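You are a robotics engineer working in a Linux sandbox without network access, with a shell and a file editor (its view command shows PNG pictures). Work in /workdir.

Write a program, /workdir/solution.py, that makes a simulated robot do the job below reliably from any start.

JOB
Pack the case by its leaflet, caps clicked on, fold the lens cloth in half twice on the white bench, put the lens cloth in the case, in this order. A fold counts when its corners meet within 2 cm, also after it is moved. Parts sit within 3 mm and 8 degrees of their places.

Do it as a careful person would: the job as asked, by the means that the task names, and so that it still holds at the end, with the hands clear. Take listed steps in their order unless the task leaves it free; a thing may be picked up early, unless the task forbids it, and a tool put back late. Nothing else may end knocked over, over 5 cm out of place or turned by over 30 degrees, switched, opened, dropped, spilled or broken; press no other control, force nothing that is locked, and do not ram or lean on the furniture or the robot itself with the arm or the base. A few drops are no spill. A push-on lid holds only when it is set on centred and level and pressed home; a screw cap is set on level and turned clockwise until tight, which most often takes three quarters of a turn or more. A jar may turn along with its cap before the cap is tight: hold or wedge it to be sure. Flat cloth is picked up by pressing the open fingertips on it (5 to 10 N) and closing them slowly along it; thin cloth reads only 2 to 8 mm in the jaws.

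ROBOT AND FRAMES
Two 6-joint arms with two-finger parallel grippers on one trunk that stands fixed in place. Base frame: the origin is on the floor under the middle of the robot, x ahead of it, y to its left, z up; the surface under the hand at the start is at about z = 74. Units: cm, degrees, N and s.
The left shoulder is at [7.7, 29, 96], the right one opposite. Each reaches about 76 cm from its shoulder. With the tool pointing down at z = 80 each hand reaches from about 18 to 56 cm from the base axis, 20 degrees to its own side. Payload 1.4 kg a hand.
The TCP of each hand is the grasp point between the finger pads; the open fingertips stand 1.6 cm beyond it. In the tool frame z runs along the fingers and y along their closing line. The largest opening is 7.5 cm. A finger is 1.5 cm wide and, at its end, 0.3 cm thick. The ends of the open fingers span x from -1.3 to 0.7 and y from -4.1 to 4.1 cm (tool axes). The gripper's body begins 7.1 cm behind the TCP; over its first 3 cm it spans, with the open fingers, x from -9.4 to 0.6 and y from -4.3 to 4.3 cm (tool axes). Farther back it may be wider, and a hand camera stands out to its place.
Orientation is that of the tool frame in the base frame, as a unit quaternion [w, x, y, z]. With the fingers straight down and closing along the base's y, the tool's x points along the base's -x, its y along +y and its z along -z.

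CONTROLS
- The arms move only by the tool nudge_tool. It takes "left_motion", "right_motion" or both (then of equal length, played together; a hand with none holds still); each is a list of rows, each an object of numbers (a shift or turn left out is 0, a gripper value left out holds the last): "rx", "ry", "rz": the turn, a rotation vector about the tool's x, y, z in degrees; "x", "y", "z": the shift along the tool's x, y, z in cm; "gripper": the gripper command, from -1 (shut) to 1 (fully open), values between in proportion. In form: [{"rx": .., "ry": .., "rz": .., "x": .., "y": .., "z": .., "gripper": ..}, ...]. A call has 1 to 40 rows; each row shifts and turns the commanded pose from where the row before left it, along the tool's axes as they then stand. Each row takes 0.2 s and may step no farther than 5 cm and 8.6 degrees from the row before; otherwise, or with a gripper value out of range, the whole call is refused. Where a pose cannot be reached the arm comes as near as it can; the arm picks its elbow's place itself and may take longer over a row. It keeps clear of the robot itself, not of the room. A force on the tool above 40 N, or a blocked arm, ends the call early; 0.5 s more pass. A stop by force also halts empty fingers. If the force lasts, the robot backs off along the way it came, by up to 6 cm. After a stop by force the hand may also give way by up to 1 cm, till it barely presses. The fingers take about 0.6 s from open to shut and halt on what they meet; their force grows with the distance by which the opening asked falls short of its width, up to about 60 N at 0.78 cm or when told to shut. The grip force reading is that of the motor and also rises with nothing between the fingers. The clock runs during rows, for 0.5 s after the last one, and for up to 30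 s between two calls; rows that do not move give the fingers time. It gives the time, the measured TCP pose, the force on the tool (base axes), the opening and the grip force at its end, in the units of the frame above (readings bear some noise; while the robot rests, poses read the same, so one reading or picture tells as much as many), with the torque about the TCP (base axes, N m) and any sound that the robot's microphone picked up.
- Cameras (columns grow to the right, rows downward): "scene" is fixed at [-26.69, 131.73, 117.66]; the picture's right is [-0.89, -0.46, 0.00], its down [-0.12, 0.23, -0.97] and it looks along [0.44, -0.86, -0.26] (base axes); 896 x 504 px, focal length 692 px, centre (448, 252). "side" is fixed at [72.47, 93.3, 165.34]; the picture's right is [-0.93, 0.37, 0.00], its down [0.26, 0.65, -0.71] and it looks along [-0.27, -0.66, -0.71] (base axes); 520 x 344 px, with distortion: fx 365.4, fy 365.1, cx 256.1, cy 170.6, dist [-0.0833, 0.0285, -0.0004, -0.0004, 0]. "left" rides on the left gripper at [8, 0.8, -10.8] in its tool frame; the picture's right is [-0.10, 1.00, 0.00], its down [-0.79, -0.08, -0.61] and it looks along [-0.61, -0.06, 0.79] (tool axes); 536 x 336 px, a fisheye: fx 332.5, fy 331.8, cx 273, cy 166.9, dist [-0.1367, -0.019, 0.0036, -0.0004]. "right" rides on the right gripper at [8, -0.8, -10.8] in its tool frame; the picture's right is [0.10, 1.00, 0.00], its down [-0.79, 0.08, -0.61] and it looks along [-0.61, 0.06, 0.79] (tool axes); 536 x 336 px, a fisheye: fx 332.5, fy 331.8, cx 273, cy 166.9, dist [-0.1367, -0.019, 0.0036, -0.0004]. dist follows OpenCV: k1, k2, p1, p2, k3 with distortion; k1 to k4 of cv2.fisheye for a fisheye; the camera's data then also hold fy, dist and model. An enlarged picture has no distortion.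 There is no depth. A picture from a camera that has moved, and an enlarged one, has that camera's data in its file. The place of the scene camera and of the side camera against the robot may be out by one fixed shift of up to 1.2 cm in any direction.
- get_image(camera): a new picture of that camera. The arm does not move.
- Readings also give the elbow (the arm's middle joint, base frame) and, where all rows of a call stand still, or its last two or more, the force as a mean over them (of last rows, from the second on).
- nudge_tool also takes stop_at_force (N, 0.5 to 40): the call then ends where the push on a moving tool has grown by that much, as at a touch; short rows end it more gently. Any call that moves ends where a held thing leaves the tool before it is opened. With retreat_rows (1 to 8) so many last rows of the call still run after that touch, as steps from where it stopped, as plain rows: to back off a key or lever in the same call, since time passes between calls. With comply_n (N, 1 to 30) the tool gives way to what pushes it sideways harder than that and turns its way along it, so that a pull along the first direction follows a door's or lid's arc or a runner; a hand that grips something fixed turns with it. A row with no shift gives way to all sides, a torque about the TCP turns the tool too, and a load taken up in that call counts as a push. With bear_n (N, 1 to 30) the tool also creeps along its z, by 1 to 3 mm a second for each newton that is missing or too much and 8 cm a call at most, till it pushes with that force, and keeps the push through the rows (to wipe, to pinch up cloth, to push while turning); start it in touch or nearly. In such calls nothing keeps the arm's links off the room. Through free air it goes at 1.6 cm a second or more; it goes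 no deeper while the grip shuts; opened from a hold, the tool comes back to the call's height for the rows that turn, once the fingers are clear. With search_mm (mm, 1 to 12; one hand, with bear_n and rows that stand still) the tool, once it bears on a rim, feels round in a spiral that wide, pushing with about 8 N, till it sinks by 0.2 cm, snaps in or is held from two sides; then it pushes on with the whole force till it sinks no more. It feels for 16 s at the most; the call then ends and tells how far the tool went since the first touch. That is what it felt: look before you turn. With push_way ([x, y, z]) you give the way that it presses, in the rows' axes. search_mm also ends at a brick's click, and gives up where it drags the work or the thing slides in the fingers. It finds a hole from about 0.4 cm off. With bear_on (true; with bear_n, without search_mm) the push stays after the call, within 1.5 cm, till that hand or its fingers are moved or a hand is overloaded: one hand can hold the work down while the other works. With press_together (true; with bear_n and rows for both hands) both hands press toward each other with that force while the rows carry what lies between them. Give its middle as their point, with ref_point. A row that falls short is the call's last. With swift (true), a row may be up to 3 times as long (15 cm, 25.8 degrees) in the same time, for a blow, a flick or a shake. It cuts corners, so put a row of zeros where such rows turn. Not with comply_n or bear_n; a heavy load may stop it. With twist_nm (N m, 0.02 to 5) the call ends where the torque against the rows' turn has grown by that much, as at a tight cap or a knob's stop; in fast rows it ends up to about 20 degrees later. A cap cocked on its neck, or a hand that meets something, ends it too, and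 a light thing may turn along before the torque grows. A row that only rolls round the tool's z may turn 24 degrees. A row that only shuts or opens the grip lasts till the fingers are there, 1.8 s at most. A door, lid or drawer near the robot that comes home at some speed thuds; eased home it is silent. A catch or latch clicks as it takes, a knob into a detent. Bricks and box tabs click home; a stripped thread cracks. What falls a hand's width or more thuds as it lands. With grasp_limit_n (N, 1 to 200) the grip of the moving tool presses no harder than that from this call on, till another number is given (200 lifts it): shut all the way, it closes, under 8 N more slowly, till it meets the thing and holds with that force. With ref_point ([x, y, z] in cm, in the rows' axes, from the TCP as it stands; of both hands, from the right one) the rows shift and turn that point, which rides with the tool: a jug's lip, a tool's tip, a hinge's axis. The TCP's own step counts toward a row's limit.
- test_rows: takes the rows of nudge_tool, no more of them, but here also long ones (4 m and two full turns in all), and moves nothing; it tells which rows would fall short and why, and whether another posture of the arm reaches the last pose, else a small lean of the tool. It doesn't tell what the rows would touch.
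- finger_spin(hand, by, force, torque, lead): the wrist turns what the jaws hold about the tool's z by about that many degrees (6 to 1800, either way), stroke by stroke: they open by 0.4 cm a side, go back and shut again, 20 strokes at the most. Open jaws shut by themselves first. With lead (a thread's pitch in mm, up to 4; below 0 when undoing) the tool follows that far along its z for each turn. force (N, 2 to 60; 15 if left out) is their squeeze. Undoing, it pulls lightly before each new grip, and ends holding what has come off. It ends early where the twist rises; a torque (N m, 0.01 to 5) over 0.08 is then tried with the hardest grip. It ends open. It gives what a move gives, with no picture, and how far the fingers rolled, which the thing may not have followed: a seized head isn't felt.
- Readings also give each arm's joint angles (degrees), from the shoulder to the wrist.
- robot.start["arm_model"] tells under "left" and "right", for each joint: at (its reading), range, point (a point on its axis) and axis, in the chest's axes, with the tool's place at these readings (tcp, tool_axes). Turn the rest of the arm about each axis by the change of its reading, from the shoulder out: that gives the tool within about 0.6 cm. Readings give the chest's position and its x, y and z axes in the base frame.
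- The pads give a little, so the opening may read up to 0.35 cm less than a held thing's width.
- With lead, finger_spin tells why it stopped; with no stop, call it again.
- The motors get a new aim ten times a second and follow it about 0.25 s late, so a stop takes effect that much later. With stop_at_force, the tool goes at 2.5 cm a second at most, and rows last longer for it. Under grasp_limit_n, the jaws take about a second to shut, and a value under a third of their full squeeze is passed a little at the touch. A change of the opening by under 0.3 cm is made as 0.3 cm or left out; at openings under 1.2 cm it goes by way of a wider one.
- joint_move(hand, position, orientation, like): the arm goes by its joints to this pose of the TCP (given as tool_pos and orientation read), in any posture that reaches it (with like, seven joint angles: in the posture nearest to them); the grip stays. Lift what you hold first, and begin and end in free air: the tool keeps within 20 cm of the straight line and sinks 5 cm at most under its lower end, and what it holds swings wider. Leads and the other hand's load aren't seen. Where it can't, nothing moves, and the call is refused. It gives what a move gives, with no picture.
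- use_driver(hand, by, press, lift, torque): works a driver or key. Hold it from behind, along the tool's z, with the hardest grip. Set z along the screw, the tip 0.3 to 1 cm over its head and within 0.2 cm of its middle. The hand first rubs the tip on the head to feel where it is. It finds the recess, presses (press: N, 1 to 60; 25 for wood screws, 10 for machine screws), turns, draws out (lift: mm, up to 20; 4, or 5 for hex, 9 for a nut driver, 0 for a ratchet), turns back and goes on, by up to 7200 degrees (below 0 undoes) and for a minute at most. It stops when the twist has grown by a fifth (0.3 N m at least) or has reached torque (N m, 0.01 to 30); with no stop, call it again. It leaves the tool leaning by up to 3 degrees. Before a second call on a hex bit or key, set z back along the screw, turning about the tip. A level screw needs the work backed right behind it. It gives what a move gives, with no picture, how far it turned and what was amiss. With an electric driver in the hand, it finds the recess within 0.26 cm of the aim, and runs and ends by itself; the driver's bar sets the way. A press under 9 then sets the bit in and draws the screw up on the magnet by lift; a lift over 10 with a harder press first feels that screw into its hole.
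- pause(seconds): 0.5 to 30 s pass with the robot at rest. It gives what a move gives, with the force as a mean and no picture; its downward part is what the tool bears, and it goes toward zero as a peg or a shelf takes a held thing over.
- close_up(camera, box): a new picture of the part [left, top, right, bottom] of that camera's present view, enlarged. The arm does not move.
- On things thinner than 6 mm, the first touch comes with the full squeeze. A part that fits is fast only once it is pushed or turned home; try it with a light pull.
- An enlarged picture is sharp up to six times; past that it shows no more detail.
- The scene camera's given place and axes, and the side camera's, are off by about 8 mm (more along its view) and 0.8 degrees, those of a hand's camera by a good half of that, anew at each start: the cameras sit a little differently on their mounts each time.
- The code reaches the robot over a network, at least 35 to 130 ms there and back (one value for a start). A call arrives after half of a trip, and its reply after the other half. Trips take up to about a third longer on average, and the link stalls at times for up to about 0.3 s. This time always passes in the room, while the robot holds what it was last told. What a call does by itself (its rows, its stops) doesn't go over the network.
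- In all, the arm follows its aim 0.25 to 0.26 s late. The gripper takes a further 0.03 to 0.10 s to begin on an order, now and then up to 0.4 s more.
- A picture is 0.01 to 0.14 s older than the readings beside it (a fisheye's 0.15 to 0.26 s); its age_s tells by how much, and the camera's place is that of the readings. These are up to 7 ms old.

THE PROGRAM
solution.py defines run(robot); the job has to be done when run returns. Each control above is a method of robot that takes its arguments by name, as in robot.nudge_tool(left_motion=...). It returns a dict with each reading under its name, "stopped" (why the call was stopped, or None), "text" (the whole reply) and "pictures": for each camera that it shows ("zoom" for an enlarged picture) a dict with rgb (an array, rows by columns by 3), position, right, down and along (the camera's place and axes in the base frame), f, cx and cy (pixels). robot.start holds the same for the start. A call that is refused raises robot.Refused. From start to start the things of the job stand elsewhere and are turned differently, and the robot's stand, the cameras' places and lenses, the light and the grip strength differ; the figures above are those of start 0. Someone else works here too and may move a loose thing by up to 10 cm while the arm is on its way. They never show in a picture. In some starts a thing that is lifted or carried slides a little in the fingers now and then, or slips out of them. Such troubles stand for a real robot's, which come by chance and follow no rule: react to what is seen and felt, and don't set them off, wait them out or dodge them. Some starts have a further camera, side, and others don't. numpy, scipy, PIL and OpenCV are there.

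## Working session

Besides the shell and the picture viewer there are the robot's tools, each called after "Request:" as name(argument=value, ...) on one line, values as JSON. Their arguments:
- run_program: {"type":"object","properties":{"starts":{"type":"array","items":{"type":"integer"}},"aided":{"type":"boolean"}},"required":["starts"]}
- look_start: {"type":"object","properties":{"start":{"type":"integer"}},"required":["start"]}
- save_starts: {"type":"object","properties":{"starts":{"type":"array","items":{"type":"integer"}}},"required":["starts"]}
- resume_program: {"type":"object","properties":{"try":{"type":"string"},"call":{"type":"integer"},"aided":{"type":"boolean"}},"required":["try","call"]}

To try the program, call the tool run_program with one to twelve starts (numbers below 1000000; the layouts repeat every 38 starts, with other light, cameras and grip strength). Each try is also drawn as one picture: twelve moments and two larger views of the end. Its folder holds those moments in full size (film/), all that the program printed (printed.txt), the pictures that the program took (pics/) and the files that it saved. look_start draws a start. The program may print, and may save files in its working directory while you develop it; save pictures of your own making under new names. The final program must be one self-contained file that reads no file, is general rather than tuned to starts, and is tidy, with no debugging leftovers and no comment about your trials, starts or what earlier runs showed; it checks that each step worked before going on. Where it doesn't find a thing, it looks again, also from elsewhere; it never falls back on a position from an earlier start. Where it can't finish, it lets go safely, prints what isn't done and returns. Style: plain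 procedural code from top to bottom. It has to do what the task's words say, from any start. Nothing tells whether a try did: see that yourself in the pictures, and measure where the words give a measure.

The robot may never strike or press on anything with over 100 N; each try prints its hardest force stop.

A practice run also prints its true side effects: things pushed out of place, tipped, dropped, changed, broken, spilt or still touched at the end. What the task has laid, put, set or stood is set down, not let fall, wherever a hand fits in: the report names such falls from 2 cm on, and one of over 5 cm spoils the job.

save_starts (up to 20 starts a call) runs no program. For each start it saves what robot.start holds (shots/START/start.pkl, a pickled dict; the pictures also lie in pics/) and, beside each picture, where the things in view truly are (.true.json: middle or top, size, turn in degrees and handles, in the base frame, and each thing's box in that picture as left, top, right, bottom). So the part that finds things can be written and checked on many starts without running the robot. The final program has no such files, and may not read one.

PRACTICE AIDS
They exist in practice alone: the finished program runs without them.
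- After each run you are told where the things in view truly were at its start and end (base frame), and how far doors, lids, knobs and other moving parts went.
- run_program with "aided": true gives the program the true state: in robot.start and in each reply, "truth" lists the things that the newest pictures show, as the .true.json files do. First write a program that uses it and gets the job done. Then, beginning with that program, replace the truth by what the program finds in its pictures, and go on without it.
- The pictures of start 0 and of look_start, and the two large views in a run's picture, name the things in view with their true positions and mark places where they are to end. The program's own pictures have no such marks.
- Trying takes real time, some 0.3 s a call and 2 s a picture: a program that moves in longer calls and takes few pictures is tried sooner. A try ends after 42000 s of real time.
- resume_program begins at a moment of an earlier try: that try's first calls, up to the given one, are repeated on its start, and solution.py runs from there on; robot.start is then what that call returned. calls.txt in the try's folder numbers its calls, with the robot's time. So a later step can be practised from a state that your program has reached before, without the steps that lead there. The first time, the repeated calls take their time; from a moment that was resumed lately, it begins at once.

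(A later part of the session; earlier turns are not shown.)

```bash
cd /workdir/dev; ls; wc -l p?.py; cat p8.py
```

```text
b.sh
b2.py
bak1
bak2
bay.py
bc.py
bc2.py
c0.py
cal.pkl
cl.py
cn.py
cr.py
cx.py
dbg.py
dp.py
dup.py
e.py
e1.py
e2.py
e3.py
e4.py
e5.py
ed.py
f1.py
f1s.py
f2.py
f3.py
feas.py
feas2.py
fin.py
final_v1.py
fl.py
fl2.py
fs.py
g1.py
g2.py
gp.py
hg.py
k1.py
last.py
last.sh
lay.py
laymont.py
lg.py
lib0.py
log.txt
lv.py
ly.py
ly2.py
ly3.py
mc.py
mk.sh
mock.py
mont.py
mv.py
mv2.py
nip.py
off.py
old1
p1.py
p2.py
p3.py
p3_v13.py
p4.py
p5.py
p6.py
p7.py
p7_v4.py
p7_v5.py
p7_v6.py
p8.py
p8_old.py
p8_sfold.py
p8_v10.py
p8_v11.py
p8_v12.py
p8_v13.py
p8_v14.py
p8_v15.py
p8_v16.py
p8_v17.py
p8_v2.py
p8_v3.py
p8_v4.py
p8_v5.py
p8_v6.py
p8_v7.py
p8_v8.py
p8_v9.py
p9.py
pa.py
pf.py
pg.py
ph.py
pk.py
pk0.pkl
pk1.pkl
pl.py
pn.py
ps.py
pv.py
pw.py
queue.txt
r1.py
r2.py
rg.py
rim.py
rr.py
rt.py
rx.py
sc.py
sg.py
sh.py
sight.pkl
sight2.pkl
sp.py
sq
stg.py
stops.py
summ.py
sv.py
sw.py
sw2.py
t1.py
t10.py
t11.py
t12.py
t13.py
t14.py
t15.py
t16.py
t17.py
t18.py
t19.py
t2.py
t20.py
t21.py
t22.py
t23.py
t24.py
t25.py
t26.py
t27.py
t28.py
t29.py
t3.py
t30.py
t31.py
t32.py
t33.py
t34.py
t35.py
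t36.py
t4.py
t40.py
t41.py
t42.py
t5.py
t50.py
t51.py
t52.py
t53.py
t6.py
t60.py
t61.py
t62.py
t63.py
t64.py
t7.py
t70.py
t71.py
t72.py
t73.py
t74.py
t75.py
t76.py
t8.py
t80.py
t81.py
t82.py
t83.py
t9.py
t90.py
t91.py
t92.py
tr.py
tv.py
un.py
un2.py
v.py
v1.py
v2.py
v3.py
va2.py
var.py
vis0.py
vv.py
vw.py
wt.py
x1.py
x10.py
x11.py
x12.py
x13.py
x14.py
x15.py
x16.py
x17.py
x18.py
x19.py
x2.py
x20.py
x21.py
x22.py
x23.py
x24.py
x25.py
x26.py
x27.py
x28.py
x29.py
x3.py
x30.py
x31.py
x32.py
x4.py
x40.py
x41.py
x5.py
x50.py
x51.py
x52.py
x6.py
x60.py
x7.py
x8.py
x9.py
y0.py
y1.py
y2.py
y3.py
y4.py
z1.py
z2.py
z3.py
z4.py
z5.py
z6.py
z7.py
z8.py
z9.py
za.py
zb.py
zc.py
zd.py
zm.py
zs
zv.py
   207 p1.py
   256 p2.py
   300 p3.py
   313 p4.py
    87 p5.py
   359 p6.py
   117 p7.py
   551 p8.py
    66 p9.py
    17 pa.py
    13 pf.py
    16 pg.py
    13 ph.py
    10 pk.py
    10 pl.py
     6 pn.py
    13 ps.py
    17 pv.py
    17 pw.py
  2388 total
# ---------------------------------------------------------------- handling the cloth

TIP = shift(.7, 0, 1.6)     # the corner of the fingertips that meets the bench
INSET = 1.2                 # how far from the cloth's side the fingertips pinch
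LEANS = np.array([(turn, pitch, roll) for turn in range(-36, 37, 12) for pitch in (-15, -5, 5, 15, 25, 35, 40, 45)
                  for roll in range(-45, 61, 15)], float)
UPRIGHT = LEANS[(LEANS[:, 2] == 0) & (LEANS[:, 1] > 0)]
# First fold: how far past the middle each hand pinches, and its roll in laying down.
PAST, ROLL = {'left': .17, 'right': -.13}, {'left': 15, 'right': 45}
SKEW = -2                   # degrees by which these pinches are turned, against the shear between the halves
GIRTH = np.array([8, 8, 8, 8, 6, 5, 4.5, 4.5, 4.5, 4.5])    # radii of an arm, from the shoulder to the hand
LOOSE, STRICT = (25, 50, 45), (10, 30, 12)      # leeways of a lean
NO_WAY = 50                 # the cost of what cannot be done
# Ways of the fingertips: distance to the side on which the cloth comes to lie, and height.
HOVER = np.array([(0, 0), (0, 7)])
LAY = np.array([(20, 14.5), (19, 12.2), (14, 10.3), (9, 7), (5, 3.5), (0, 1.2)])
SWING = .8                  # degrees by which the line of the hands turns for each cm of laying down
PULLS = (13, 17, 21)        # how far the strip may be drawn in as its near end is lifted
# How far a scooped corner comes to lie beyond the fingertips, ahead and to the left. A thin hold has more cloth in it.
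HEM = {'thick': np.array([3.2, .35]), 'thin': np.array([3.6, .2])}
EDGE = {'left': 2.9, 'right': 1.1}      # how far from the strip's sides the hands scoop


def leaning(points, yaw, leans):
    """Tool poses with the fingertips at the points, for each lean (turn, pitch and roll) from the yaw."""
    turn, pitch, roll = np.reshape(leans, (-1, 3)).T
    R = Rotation.from_euler('ZXY', np.c_[yaw + turn, roll, 180 - pitch], degrees=True).as_matrix()
    poses = np.tile(np.eye(4), np.shape(points)[:-1] + (len(R), 1, 1))
    poses[..., :3, :3], poses[..., :3, 3] = R, np.asarray(points)[..., None, :] - R @ TIP[:3, 3]
    return poses


def way_points(places, line, way):
    """The points of a way that ends at each of the places, coming from the left of the line."""
    xy = np.reshape(places, (-1, 1, 2)) + way[:, :1] * direction(line + 90)
    return np.dstack([xy, np.broadcast_to(BENCH + way[:, 1], xy.shape[:2])])


def lean_costs(hand, points, yaw, leans, liked=(0, 15, 0), fence=(0, np.inf), leeway=LOOSE):
    """What each lean costs at each point; much if out of reach, in the way of things, or beyond the fence.

    The fence keeps the hands apart. It is given by its bearing and its distance from the fingertips.
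    """
    hull = few_hand_points(5) - TIP[:3, 3]
    cloud = hull[hull[:, 2] < -3] @ leaning(np.zeros(3), yaw, leans)[:, :3, :3].transpose(0, 2, 1)
    room = joint_room(hand, leaning(points, yaw, leans))
    free = (room > -8) & ((cloud[..., :2] @ direction(fence[0])).max(1) < fence[1])
    index = np.nonzero(free)
    cloud = points[index[:-1]][:, None] + cloud[index[-1]]
    free[index] = (on_map(W['floor'], cloud) < cloud[..., 2] - 1).all(1)
    return (3 * np.exp(-np.maximum(room, -8) / 3) + NO_WAY * (room < 0) + 9 * NO_WAY * ~free
            + (((leans - liked) / leeway) ** 2).sum(1))


def line_ends(middles, line, span):
    """Place, yaw and fence of each hand on a line: far apart both face along it, close together they face each other."""
    left, right = (middles + s * span / 2 * direction(line) for s in (1, -1))
    if span > 20:
        return {'right': (right, line, (line, 7.5)), 'left': (left, line, (line + 180, span - 9))}
    return {'right': (right, line, (line, 3.5)), 'left': (left, line + 180, (line + 180, 2.4))}


def skeleton(hand, poses):
    """Middles of balls, with the radii in GIRTH, that fill the arm at each of the poses."""
    q = np.radians(joints_for(hand, poses))
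    out = np.c_[direction(-SIDE[hand] * np.degrees(q[:, 0])), np.zeros(len(q))]
    angles = np.c_[q[:, 1], q[:, 1] + q[:, 2] - np.pi / 2, q[:, 1] + q[:, 2]][:, [0, 0, 0, 1, 2, 2, 2, 2], None]
    links = np.array([8.8, 8.8, 8.8, 6, 6.1, 6.1, 6.1, 6.1])[:, None] * (np.sin(angles) * out[:, None] + np.cos(angles) * [0, 0, 1])
    arm = [6, 30 * SIDE[hand], 96] + 2 * out[:, None] + np.cumsum(links, 1)
    return np.hstack([arm, placed_points(poses, np.array([(-4.4, 0, -16.6), (-4.4, 0, -11)]))])


def lean_pair(point, line, span, liked, leeway=LOOSE):
    """The cost and the poses of the best leans for both hands around a point, with the arms clear of each other."""
    costs, poses, balls = [], [], []
    for hand, (place, yaw, fence) in line_ends(point[:2], line, span).items():
        cost = lean_costs(hand, np.r_[place, point[2]][None], yaw, LEANS, liked[hand], fence, leeway)[0]
        good = cost.argsort()[:60]
        costs.append(cost[good])
        poses.append(leaning(np.r_[place, point[2]], yaw, LEANS[good]))
        balls.append(skeleton(hand, poses[-1]))
    gaps = (norm(balls[0][:, None, :, None] - balls[1][:, None]) - GIRTH[:, None] - GIRTH).min((2, 3))
    cost = costs[0][:, None] + costs[1] + np.exp(np.minimum(4 - gaps, 6))
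    i, j = np.unravel_index(cost.argmin(), cost.shape)
    note(('gap', gaps[i, j]))
    return cost[i, j], {'right': poses[0][i], 'left': poses[1][j]}


def both_cost(middles, line, span, way):
    """For each middle the cost of having both hands upright on the line, at the heights of the way."""
    return sum(lean_costs(hand, way_points(places, line, way), yaw, UPRIGHT, fence=fence).mean(1).min(-1)
               for hand, (places, yaw, fence) in line_ends(middles, line, span).items())


def lay_cost(end, line, span):
    """The cost of drawing the hanging cloth down till the fingertips are around the end."""
    liked, way = {hand: (0, 20, ROLL[hand]) for hand in SIDE}, LAY[[0, 3, -1]]
    return np.mean([lean_pair(point, line + SWING * aside, span, liked, LOOSE if aside else STRICT)[0]
                    for point, aside in zip(way_points(end, line, way)[0], way[:, 0])])


def flip_costs(middles, line, width, length, pull):
    """For each middle of a strip, the cost of laying its near end on its far end."""
    ahead, span = direction(line - 90), width - sum(EDGE.values())
    starts = middles - (length / 2 - 3) * ahead
    room = (middles - pull * ahead)[:, 0] - abs(ahead[1]) * width / 2 - W['front']
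    return (both_cost(starts - ahead, line, span, HOVER) + both_cost(starts - (pull - 8) * ahead, line, span, np.array([(0, 13)]))
            + both_cost(starts + (length - 1 - pull) * ahead, line, span, HOVER) + room / 15 + NO_WAY * (room < 2) + (pull - 13) / 2)


def free_places(line, width, length, step=2.0):
    """Middles at which such a rectangle lies on the bench, clear of all things."""
    middles = grid_points(np.arange(W['front'] + 6, 62, step), np.arange(-40, 40, step))[:, :2]
    ground = spots((middles[:, None], line, width, length), *grid_points(*[np.linspace(-1, 1, 15)] * 2).T[:2])
    return middles[((on_map(W['floor'], ground) == BENCH) & (ground[..., 0] > W['front'])).all(1)]


def cheapest(options, what):
    """The rest of the option whose first entry, its cost, is the lowest."""
    best = min(options, key=lambda option: option[0], default=[np.inf])
    note(('cost', what, round(best[0], 1)))
    if best[0] > NO_WAY / 3:
        raise Trouble('there is no way to ' + what)
    return best[1:]


def fingertips(hand):
    return (tool_now(hand) @ TIP)[:3, 3]


def gather(hands, widths, steps=np.zeros(3)):
    """Closes the fingers through the widths while each hand's command is shifted by the steps.

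    A fold that slips between the fingers stops the robot; then the rest is sent anew.
    """
    steps = np.broadcast_to(steps, (len(widths), 3))
    angles = {hand: np.array([joints_for(hand, shift(*step) @ W['command'][hand]) for step in steps]) for hand in hands}
    rows = np.arange(len(widths))
    for _ in range(4):
        if send({hand: q[rows] for hand, q in angles.items()}, widths[rows]):
            break
        done = abs(widths - max(map(opening, hands))).argmin()
        rows = np.r_[done, done:len(widths)]


def bear_down(hand, force):
    for _ in range(3):
        height = fingertips(hand)[2]
        if press(hand, TIP, force) and height - fingertips(hand)[2] < .6:
            break


def land(hand, down, width, force, start=(0, 0, .8)):
    """Presses the open fingertips on the cloth at the pose, coming straight from a start that is given from there."""
    glide(hand, shift(*start) @ down, 1.5, width)
    settle(hand, shift(*start) @ down, within=(.15, .15, .4, .7, .7, 3))
    glide(hand, shift(z=-.2) @ down, .4)
    bear_down(hand, force)


def pinch(hands, width, sweep=(0, 0)):
    """Closes the fingers along the cloth on which they press; gives the hands that have not got it.

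    With a sweep the hands move that way meanwhile, so that the finger on that side stays where it is.
    The press is eased before the fingers shut, or cloth would jam under them.
    """
    W['squeeze'].update(dict.fromkeys(hands, 200))
    widths = np.arange(width, 1.25, -.35 if any(sweep) else -.2)
    gather(hands, widths, np.c_[np.outer((width - widths) / 2 + 1.3, sweep), (widths - width) / 20])
    for hand in hands:
        press(hand, TIP, 1.5)
    gather(hands, np.zeros(2))
    for hand in hands:
        press(hand, TIP, 0)
        if opening(hand) > .6 and any(sweep):       # a layer is caught under a fingertip
            note(('aim', 'jam', hand, opening(hand)))
            glide(hand, shift(z=.5) @ tool_now(hand), .2, opening(hand) + .35)
            gather([hand], np.zeros(3))
            note(('aim', 'jam', hand, opening(hand)))
    return [hand for hand in hands if opening(hand) < .08]


def scoop(downs, inward, width, tilt):
    """Gathers all layers at an edge of the cloth: one finger sweeps in over the bench while the other stays on the cloth.

    The hands lean onto the sweeping finger by the tilt.
    """
    for hand, down in downs.items():
        tip = (down @ TIP)[:3, 3]
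        land(hand, pose(rot(tilt * np.r_[inward[1], -inward[0], 0]), tip) @ shift(*-tip) @ down, width, 6)
    note('landed2')
    return pinch(downs, width, inward)


def glide_all(ends):
    follow(paths_to({hand: tool_now(hand) for hand in ends}, ends, 1))


def lift(hands, height):
    glide_all({hand: shift(z=height) @ tool_now(hand) for hand in hands})


def unpinch(hands, width, height=6):
    """Opens the fingers and lifts them off."""
    widths = np.minimum(np.arange(1.3, width + 1, .6), width)
    follow({hand: [tool_now(hand)] * len(widths) for hand in hands}, widths)
    lift(hands, height)


def slide(piece, goal, goal_line):
    """Draws the cloth over the bench under both fingertips, till its middle lies at the goal."""
    middle, line, width, length = piece
    steps = np.linspace(0, 1, 3 + int(max(norm(goal - middle), abs(goal_line - line) / 3) / 1.5))
    frames = np.array([pose(rot([0, 0, line - 90 + k * (goal_line - line)]), [*(middle + k * (goal - middle)), BENCH])
                       for k in steps])
    options = []
    for x, y, _ in grid_points(np.array([-1, 0, 1]) * (length / 2 - 5), np.array([-1, 0, 1]) * (width / 2 - 5.5)):
        way = apply(frames[-1], [x, y, 0]) - apply(frames[0], [x, y, 0])
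        lead = unit(way) @ (apply(frames[0], [x, y, 0]) - frames[0][:3, 3])
        for hand in SIDE:
            for yaw in range(-180, 180, 30):
                for pitch in (5, 20, 35):
                    poses = frames @ tool([x, y, 0], yaw, pitch) @ inv(TIP)
                    room, cloud = joint_room(hand, poses).min(), placed_points(poses, few_hand_points(6))
                    if room > 2 and (on_map(W['floor'], cloud) < cloud[..., 2] + 1).all():
                        options.append((-norm(way) - lead + pitch / 10 + 20 / room, hand, poses))
    hand, poses = cheapest(options, 'slide the cloth into reach')
    use(hand)
    travel(hand, shift(z=2) @ poses[0], 6)
    settle(hand, shift(z=.6) @ poses[0], within=(.5, .5, .4, .6, .6, 5))
    follow({hand: [poses[0]] * 8 + list(poses)}, bear_n=3)
    lag = (poses[-1] @ TIP)[:2, 3] - fingertips(hand)[:2]       # the soft wrist stays behind by about as much each time
    follow({hand: path_to(tool_now(hand), shift(*unit(lag) * min(norm(lag), 2)) @ poses[-1], least=8)}, bear_n=3)
    note(('aim', 'slide', hand, piece, goal, goal_line, (poses[0] @ TIP)[:2, 3] - middle, lag, (poses[-1] @ TIP)[:2, 3] - fingertips(hand)[:2]))
    glide(hand, shift(z=4) @ tool_now(hand), 1.5)


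def flat_costs(middles, line, width, length):
    """For each middle of the flat cloth, the cost of folding it there; it must not hang over the bench's edge."""
    room = middles[..., 0] - abs(direction(line)) @ [width, length] / 2 - W['front']
    return both_cost(middles, line, width - 2 * INSET, HOVER) + np.exp(-room / 1.2) / 2
< truncated lines 521-556 >
...y_points(place, 0, HOVER), yaw, UPRIGHT, fence=fence)[0].sum(0).argmin()]


def view_from_above(hand, down, places):
    """Takes a picture of the places and then hovers over the pose."""
    travel(hand, pose_to_see(hand, down, places), 4)
    view = look(hand)
    glide(hand, shift(z=4) @ down)
    return view


def aim_between(hand, down, piece):
    """Moves the pose for a pinch at the hand's side of the flat cloth till it is midway between the two corners."""
    line, place, out = piece[1], (down @ TIP)[:2, 3], direction(piece[1]) * SIDE[hand]
    corners, ahead = spots(piece, [1, -1], SIDE[hand]), direction(line - 90)
    view = view_from_above(hand, down, corners)
    seen = [see_corner(view, corner, bearing(corner - piece[0])) for corner in corners]
    edge = see_edge(view, place + INSET * out - 2.5 * ahead, 5 * ahead, -out)
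    moves = [found - corner for found, corner in zip(seen, corners) if found is not None]
    note(('aim', hand, *seen, edge))
    if edge is None and not moves:
        raise Trouble('the cloth is not where it was')
    if len(moves) == 2 and abs((moves[0] - moves[1]) @ ahead) > 2:      # one of them does not lie flat
        moves = [min(moves, key=lambda move: abs(move @ ahead))]
    moved = np.mean(moves or [np.zeros(2)], 0)
    return shift(*(moved @ ahead + PAST[hand]) * ahead + (moved @ out if edge is None else -edge) * out) @ down


def move_line(point, line, span, liked, leeway=LOOSE, width=None):
    """Brings the fingertips of both hands together onto a line around a point; with a width they open on the way."""
    for _ in range(3):
        left, right = fingertips('left'), fingertips('right')
        start, start_line, ways = (left + right) / 2, bearing(left - right), {hand: [tool_now(hand)] for hand in SIDE}
        for k in np.linspace(0, 1, 2 + int(max(norm(point - start) / 6, abs(line - start_line) / 15)))[1:]:
            poses = lean_pair(start + k * (point - start), start_line + k * (line - start_line), span, liked, leeway)[1]
            for hand, way in paths_to({hand: way[-1] for hand, way in ways.items()}, poses, .4 if width else 1.5, 4).items():
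                ways[hand] += way
        widths = width and np.minimum(opening('left') + .7 * np.arange(2, len(ways['left']) + 1), width)
        done = follow({hand: way[1:] for hand, way in ways.items()}, widths)
        if min(map(opening, SIDE)) < .06:
            raise Trouble('the cloth slipped from the fingers')
        if done:
            return poses
    raise Trouble('the hands met something')


def plan_strip(piece):
    """Where the fingertips end the first fold, and on what line, so that both hands reach the strip for the second."""
    middle, line, width, length = piece
    span, options = width - 2 * INSET, []
    for margin in (1.7, .8):
        W['floor'] = floor_map(margin)
        for goal_line in range(-20, 31, 10):
            middles, left = free_places(goal_line, width + 2 * margin, length / 2 + 3, 1.5), direction(goal_line + 90)
            ends = middles - (length / 4 - 2.3) * left
            cost = np.min([np.mean([flip_costs(middles + astray * left, goal_line + 90, length / 2, width, pull)
                                    for astray in (0, 1.5 * margin)], 0) for pull in PULLS], 0) + norm(middles - middle) / 100
            for i in (cost + both_cost(ends, goal_line, span, LAY[-1:]) / 10).argsort()[:12]:
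                options.append(((cost[i] + lay_cost(ends[i], goal_line, span)) / 5 + abs(goal_line) / 500, ends[i], goal_line))
        if any(option[0] < 3 for option in options):
            break
    return cheapest(options, 'lay down the folded cloth')


def fold_first(piece):
    """Lifts the cloth by both ends of its midline, so that the halves hang together, and draws it down as a strip."""
    middle, line, width, length = piece
    goal, goal_line = plan_strip(piece)
    W['floor'] = floor_map(.8)
    leans, downs = {}, {}
    park('left')
    for hand, (place, yaw, fence) in line_ends(middle, line, width - 2 * INSET).items():
        leans[hand] = upright_lean(hand, place, yaw, fence)
        downs[hand] = aim_between(hand, leaning(np.r_[place, BENCH], yaw + SKEW, leans[hand])[0], piece)
    note(('fold', goal, goal_line, *leans.values()))
    empty = list(downs)
    for gape in (4.2, 4.6, 5.2):
        for hand in empty:
            land(hand, downs[hand], gape, 8)
        pinch(empty, gape)
        lift(empty, 1.5)
        empty = [hand for hand in SIDE if opening(hand) < .08]
        if not empty:
            break
        note(('aim', 'again', empty))
        lift(empty, 2)
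    else:
        raise Trouble('the hands did not get the cloth')
    note('pinched')
    left, right = fingertips('left'), fingertips('right')
    span, rolled = norm(left - right) - .3, {hand: (0, leans[hand][1], ROLL[hand]) for hand in SIDE}
    lift(SIDE, 2)
    move_line((left + right) / 2 + [0, 0, 15.5], bearing(left - right), span, leans)
    for k, point in enumerate(way_points(goal, goal_line, LAY)[0]):
        move_line(point, goal_line + SWING * LAY[k, 0], span, *((leans,) if k < 1 else (rolled,) if k < 4 else (rolled, STRICT)))
    unpinch(SIDE, 3.5)
    note('rel')
    park_both()
    return goal + (length / 4 - 2.3) * direction(goal_line + 90), goal_line + 90, length / 2, width


def scoop_end(piece):
    """Scoops up both layers of the strip's near end. Gives the leans, and how far from the side the left hand holds."""
    _, line, width, _ = piece
    axes = direction(line + np.array([-90, 0]))
    ends = line_ends(spots(piece, -1, 0) + [.85, (EDGE['right'] - EDGE['left']) / 2] @ axes, line, width - sum(EDGE.values()))
    leans, corners, empty = {hand: upright_lean(hand, *end) for hand, end in ends.items()}, {}, list(ends)
    park('left')
    for _ in range(4):
        downs = {}
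        for hand in empty:
            corner, down = spots(piece, -1, SIDE[hand]), leaning(np.r_[ends[hand][0], BENCH], ends[hand][1], leans[hand])[0]
            seen = see_corner(view_from_above(hand, down, [corner]), corner, line + 90 - 45 * SIDE[hand])
            note(('aim', hand, corner, seen))
            corners[hand] = corner if seen is None else seen
            downs[hand] = shift(*corners[hand] - corner) @ down
        empty = scoop(downs, axes[0], 5.9, 4)
        note('shut2')
        if not empty:
            inset, holds = (corners['left'] - fingertips('left')[:2]) @ axes[1], {hand: tool_now(hand) for hand in SIDE}
            glide_all({hand: shift(*.9 * axes[0], 4) @ T for hand, T in holds.items()})
            left_behind = cloth_share(look('left'), corners['left'] + [1.2, -1.5] @ axes, .8)
            note(('aim', 'behind', round(left_behind, 2)))
            note('lifted2')
            empty = [hand for hand in SIDE if opening(hand) < .08 or hand == 'left' and left_behind > .4]
            if not empty:
                return leans, inset
            glide_all({hand: shift(*-axes[0] * (hand in empty), .5) @ T for hand, T in holds.items()})
        unpinch(empty, 3)
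    raise Trouble('the hands do not get both layers of the cloth')


def stroke(laid, axes, back, run, height):
    """Sets the fingers down back from each pose and opens the front one over the hem while the other holds the cloth.

    They come down from the height over the length of the run, and on the way they brush the top layer forward.
    """
    skim, start = rot(-4 * np.r_[axes[1], 0]), np.r_[-run * axes[0], height]
    for hand, T in laid.items():
        place = np.r_[(T @ TIP)[:2, 3] - back * axes[0], BENCH]
        down = pose(skim @ tool(place, *heading(T))[:3, :3], place) @ inv(TIP)
        glide(hand, shift(*start[:2], 5) @ down, 1.5, 1.2)
        land(hand, down, 1.2, 4, start)
    note('borne2')
    widths = np.arange(1.6, 7.3, .4)
    gather(laid, widths, np.outer((widths - 1.2) / 2 + 1, skim[:, :2] @ axes[0]))
    lift(laid, 7)
    note('stroked2')


def smooth_hem(laid, axes):
    """Lets go of the rolled hem and unrolls it; at the loose corners the top layer is then brushed up to the next."""
    unpinch(laid, 2, 1.5)
    follow({hand: [shift(z=z) @ tool_now(hand) for z in (.7, 1.4, 2.3, 3.5)] for hand in laid}, 3.5)
    note('free2')
    stroke(laid, axes, 3, 0, .8)
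    stroke({'left': laid['left']}, axes, 2.3, RUN, 1.7)


def fold_second(piece):
    """Lays the strip's near end on its far end and strokes it flat."""
    middle, line, width, length = piece
    axes = direction(line + np.array([-90, 0]))
    pull = cheapest([(flip_costs(middle[None], line, width, length, pull)[0] / 5, pull) for pull in PULLS], 'fold the strip')[0]
    leans, inset = scoop_end(piece)
    start, across = (fingertips('left') + fingertips('right'))[:2] / 2, (fingertips('left') - fingertips('right'))[:2]
    span, turn, hem = norm(across) - .2, 0, HEM['thin' if opening('left') < .32 else 'thick']
    for along, z in (6.1 - pull, 13), (9.1 - pull, 10.5):
        move_line(np.r_[start + along * axes[0], BENCH + z], bearing(across), span, leans)
    note('way2')
    far = spots(piece, 1, 1) + [-pull, 2.4] @ axes
    for along, aside, z in (-5, 1.5, 5), (-2.5, 1.5, 2.7), (0, .5, 1.8), (0, 0, .8):
        end = far + ([along, aside - inset] - hem) @ axes - span / 2 * direction(line + turn)
        poses = move_line(np.r_[end, BENCH + z], line + turn, span, leans, STRICT)
        seen = see_corner(look('left'), far, line - 45) if aside else None
        note(('aim', 'far', far, seen, round(inset, 1)))
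        far = far if seen is None else seen
        other = see_corner(look('right'), far - width * axes[1], line - 135, height=1.2) if aside and not along else None
        turn = turn if other is None else np.clip(bearing(far - other) - line, -6, 6)
    for hand, T in poses.items():
        settle(hand, T @ TIP, TIP, (.15, .15, .3, 4, 4, 8), 4)
    note('laid2')
    smooth_hem(poses, axes)
    note('rel2')
    park('right')
    W['active'] = 'left'
    return far - [length / 4, width / 2] @ axes, line, width, length / 2


# ---------------------------------------------------------------- bringing the folded cloth into the case

RUN = 4.7
GRIP = np.array([0, -4.2])      # where the fingertips hold the packet's creased side, ahead and to the left of its middle
TRAIL = 9.5     # how far behind the fingertips lies the point about which the dragged packet turns
LANE = -21.5    # the x, in the case's frame, along which it passes the case


def drag_way(piece):
    """Points of the fingertips and yaws that draw the packet along the front of the case and over it into the bay."""
    case, askew = W['scene']['case'], bearing(GRIP)
    behind, course = TRAIL - norm(GRIP), piece[1] - 90 + askew
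    pivot = apply(inv(case), np.r_[piece[0] - behind * direction(course), BENCH])[:2]
    end = BAY_MIDDLE - behind * direction(askew + 90)
    stations = [(LANE, min(pivot[1] - 8, CASE_HALF[1] + 10)), (LANE, end[1]), end]
    stations = stations[2 if pivot[1] < end[1] + 5 else 1 if pivot[1] < CASE_HALF[1] + 10 else 0:]
    pivots, courses = [pivot], [course - bearing(case[:, 0])]
    for station in stations + [end + .1 * direction(askew + 90)]:
        turn = (bearing(station - pivots[-1]) - courses[-1] + 180) % 360 - 180
        swing, run = 1 + int(abs(turn) / 9), 1 + int(norm(station - pivots[-1]) / 2)
        pivots += [pivots[-1]] * swing + list(np.linspace(pivots[-1], station, run + 1)[1:])
        courses += list(courses[-1] + turn * np.minimum(np.arange(1, swing + run + 1) / swing, 1))
    xy = np.array(pivots) + TRAIL * direction(np.array(courses))
    heights = np.interp((abs(xy) - CASE_HALF).max(1), [4, 8], [CASE_RIM + 1.5, 1.6])
    return apply(case, np.c_[xy, heights]), np.array(courses) + bearing(case[:, 0]) - askew


def take_costs(middles, line):
    """What each upright lean costs the right hand for scooping the creased side of a packet at each of the middles."""
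    places = middles + (GRIP - [0, 2]) @ direction(line + np.array([-90, 0]))
    return lean_costs('right', way_points(places, 0, HOVER), line - 90, UPRIGHT, (0, 20, 0), leeway=STRICT).mean(1)


def drag_to_bay(piece):
    """Scoops up the packet's creased side and draws it toward the bay for as long as it holds. Gives where it is left."""
    middle, line, width, length = piece
    axes = direction(line + np.array([-90, 0]))
    edge = middle + [GRIP[0], -width / 2] @ axes
    lean = cheapest(zip(take_costs(middle, line)[0], UPRIGHT), 'take the folded cloth')[0]
    down, poses = leaning(np.r_[edge + .85 * axes[1], BENCH], line - 90, lean)[0], []
    points, yaws = drag_way(piece)
    for point, yaw in zip(points, yaws):
        lean = cheapest(zip(lean_costs('right', point[None], yaw, LEANS, lean * [0, 1, 0])[0], LEANS), 'bring the cloth to the bay')[0]
        poses.append(leaning(point, yaw, lean)[0])
    note(('drag', piece, heading(down), lean, len(poses)))
    use('right')
    inward = see_edge(view_from_above('right', down, [edge]), edge - 2 * axes[0], 4 * axes[0], axes[1])
    note(('aim', 'edge', inward))
    if not scoop({'right': shift(*(inward or 0) * axes[1]) @ down}, axes[1], 4.7, 6):
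        note('nipped')
        way = sum((path_to(A, B, 1.5, 5) for A, B in zip([tool_now('right')] + poses, poses)), [])
        for i in range(0, len(way), 12):
            if not follow({'right': way[i:i + 12]}) or opening('right') < .08:
                break
            note('dragged')
        glide('right', shift(z=BENCH + 1.5 - fingertips('right')[2]) @ tool_now('right'), .6)
        line = yaws[norm(points[:, :2] - fingertips('right')[:2]).argmin()] + 90
        middle = fingertips('right')[:2] - GRIP @ direction(line + np.array([-90, 0]))
    unpinch(['right'], 3)
    note('left')
    return middle, line, width, length


def stow(piece):
    """Slides the packet into the right hand's reach and drags it on, till it is seen in the bay."""
    case, size = W['scene']['case'], max(piece[2:])
    for attempt in range(7):
        middle, line, width, length = piece
        if take_costs(middle, line).min() > 1 + 2 * attempt and middle[1] > case[1, 3] + CASE_HALF[1]:
            middles = free_places(90, width + 4, length + 2, 1.5)
            middles = middles[middles[:, 1] > case[1, 3] + CASE_HALF[1] + 6]
            cost = take_costs(middles + [0, 2], 90).min(1) + take_costs(middles - [1.5, 0], 90).min(1)
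            goal = cheapest(zip(cost + norm(middles - apply(case, [LANE + 1, 27, 0])[:2]) / 20, middles), 'take the folded cloth')[0]
            slide(piece, goal, 90)
            note('slid2')
            piece = goal, 90, width, length
        else:
            piece = drag_to_bay(piece)
        piece = rectangle(see_cloth(W['active'], piece), piece[1])
        off = apply(inv(case), [*piece[0], BENCH])[:2] - BAY_MIDDLE
        note(('aim', 'bay', off, piece[1:]))
        if max(piece[2:]) > 1.5 * size:
            raise Trouble('the cloth has come unfolded')
        if (abs(off) < 3).all():
            return
    raise Trouble('the cloth does not get into the bay')
```

```bash
cd /workdir/dev; cat p9.py; cat b.sh; cat z2.py z4.py z9.py zd.py v.py
```

```text
# ---------------------------------------------------------------- the job

def let_cloth_go():
    """Lowers what the hands hold of the cloth, lets go and gets the hands out of the way."""
    holding = [hand for hand in SIDE if opening(hand) < 1.2]
    if holding:
        follow(paths_to({hand: tool_now(hand) for hand in holding},
                        {hand: shift(z=on_map(W['floor'], fingertips(hand)) + 1.5 - fingertips(hand)[2]) @ tool_now(hand)
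                         for hand in holding}, 1))
        unpinch(holding, 4)
    back_off()
    park_both()


def fold_cloth():
    """Folds the cloth twice, looking at its outline before and after each step. Gives the packet's rectangle."""
    piece = rectangle(W['cloth']) if len(W['cloth']) else (apply(W['scene']['case'], [-8, 35, 0])[:2], 90, 40, 40)
    piece, slides = rectangle(see_cloth('left', piece)), 0
    side = (piece[2] + piece[3]) / 2
    for _ in range(10):
        try:
            if min(piece[2:]) > .75 * side:
                slides += 1
                if slides > 4 or not bring_near(piece, .8 * slides):
                    note(('stage', 'FLAT', piece))
                    piece = fold_first(piece)
            elif piece[3] > .75 * side:
                note(('stage', 'STRIP', piece))
                piece = fold_second(piece)
            elif piece[2] < .75 * side:
                note(('stage', 'PACKET', piece))
                return piece
        except Trouble:
            note(('trouble',))
            let_cloth_go()
        piece = rectangle(see_cloth('left', piece), piece[1])
    raise Trouble('the cloth does not get folded')


def run(robot):
    W.update({'robot': robot, 'reply': robot.start, 'heard': '', 'active': None, 'command': {}, 'open view': {},
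              'scene': {}, 'lost': {}, 'missed': [], 'clicked': set(), 'adrift': set(),
              'whites': {hand: [] for hand in SIDE}})
    for key, value in (('offset', np.zeros(6)), ('drift', np.zeros(3)), ('mount', np.eye(4)), ('sag', np.zeros(6)),
                       ('squeeze', 200)):
        W[key] = dict.fromkeys(SIDE, value)
    to_do = ['packing the case', 'folding the cloth', 'putting the cloth in the case']
    try:
        views = survey()
        W['front'], W['cloth'] = find_front(views), cloth_outline(views)[0]
        pack_case()
        to_do.pop(0)
        note(('stage', 'PACKED', None))
        W['floor'] = floor_map(1.5)
        packet = fold_cloth()
        to_do.pop(0)
        stow(packet)
        to_do.pop(0)
        park(W['active'])
    except Trouble as trouble:
        note(('trouble',))
        print('Not done: %s, as %s.' % (', '.join(to_do) or 'parking the hand', trouble))
        with contextlib.suppress(Trouble):
            let_cloth_go() if 'floor' in W else back_off()
#!/bin/bash
cd /workdir/dev; ./mk.sh p1.py p2.py p3.py p4.py p5.py p6.py p7.py p8.py p9.py dbg.py cx.py rx.py y0.py y4.py z1.py "$@"

_run=run
VAR={}
def run(robot):
    globals().update(VAR.get(START,{}))
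    if START in VAR: print(VAR[START])
    try: _run(robot)
    except Exception: log(traceback.format_exc());print('CRASH',traceback.format_exc()[-200:])
    log('END',len(CALLS),W['reply']['time_s'],round(time.time()-T0))
    if 'truth' in robot.start and not MOCK: verdict();st('end')
    dump()

def pack_case(): pass
def verdict(): pass
def stow(*a): pass
_run4=run
def run(robot):
    globals().update(VAR.get(START,{}))
    if START in VAR: print(VAR[START])
    try: _run4(robot)
    except Exception: log(traceback.format_exc());print('CRASH',traceback.format_exc()[-200:])
    dump()
VAR={}
def tipstate(tag,way,stays):
    r=tc();c=np.zeros((4,3)) if r is None else np.c_[(r[:,:2]-FR['o'])@np.c_[FR['u'],[-FR['u'][1],FR['u'][0]]],r[:,2]-74]
    log('  ',tag,*['| %.2f %.1f %.1f'%(fingertips(h)@way+opening(h)/2-stays[h],np.degrees(tool_now(h)[2,1]*np.sign(tool_now(h)[:3,1]@way)),opening(h)) for h in SIDE],c[:,0].round(1),c[1:3,2].round(1))

FR['pics']=()
_note2=note
def note(tag):
    _note2(tag)
    if tag in ZOOM and not MOCK:
        v=look('left');z=close_look(v,fingertips('left')*[1,1,0]+[0,0,75 if tag in('free2','rel2') else fingertips('left')[2]+.5],5);save(tag,cv2.resize((z['image']*z['white']).clip(0,255).astype(np.uint8)[...,::-1],(240,240),interpolation=cv2.INTER_AREA))
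ZOOM=('lifted2','laid2','free2','rel2')
def starts(k,n=12): return [2204+38*(k+i//3)+(11,4,30)[i%3] for i in range(n)]

CNT={}
def lg(tag):
    r=tc()
    if r is None: return
    CNT[tag]=CNT.get(tag,0)+1
    a=FR.get('u',np.array([1.,0]));u,v,z=r[:,:2]@a,r[:,:2]@[-a[1],a[0]],r[:,2]
    log('LG',tag+'_%d'%CNT[tag],*np.round([(u[1]+u[2]-u[0]-u[3])/2,(v[1]+v[2]-v[0]-v[3])/2,u[1]-u[2],v[1]-v[2],u[0]-u[3],v[0]-v[3],z[1]-z[3],z[2]-z[3],norm(r[:,None]-r[None]).max()],2))
_note5=note
ZOOM=()
def note(tag):
    if type(tag)==tuple:
        _note5(tag)
        if tag[:2]==('stage','PACKET') if tag[0]=='stage' else 0: FR['follow']=0;lg('free')
        return
    if tag in('nipped','dragged','left'): FR['u']=direction(heading(tool_now('right'))[0])
    _note5(tag)
    if tag in('stroked2','slid2','nipped','dragged','left'): lg(tag)
    if not MOCK and (tag=='left' or tag=='dragged' and CNT.get(tag) in(1,5,6)): shot(tag,'right')

L=[11,4,30,0,19,3,6,9,28,24,33,31]
S=[3686+l for l in L]
VAR={s:dict(GRIP=np.array([(0,2.5)[i%2],-4.2])) for i,s in enumerate(S)}
```

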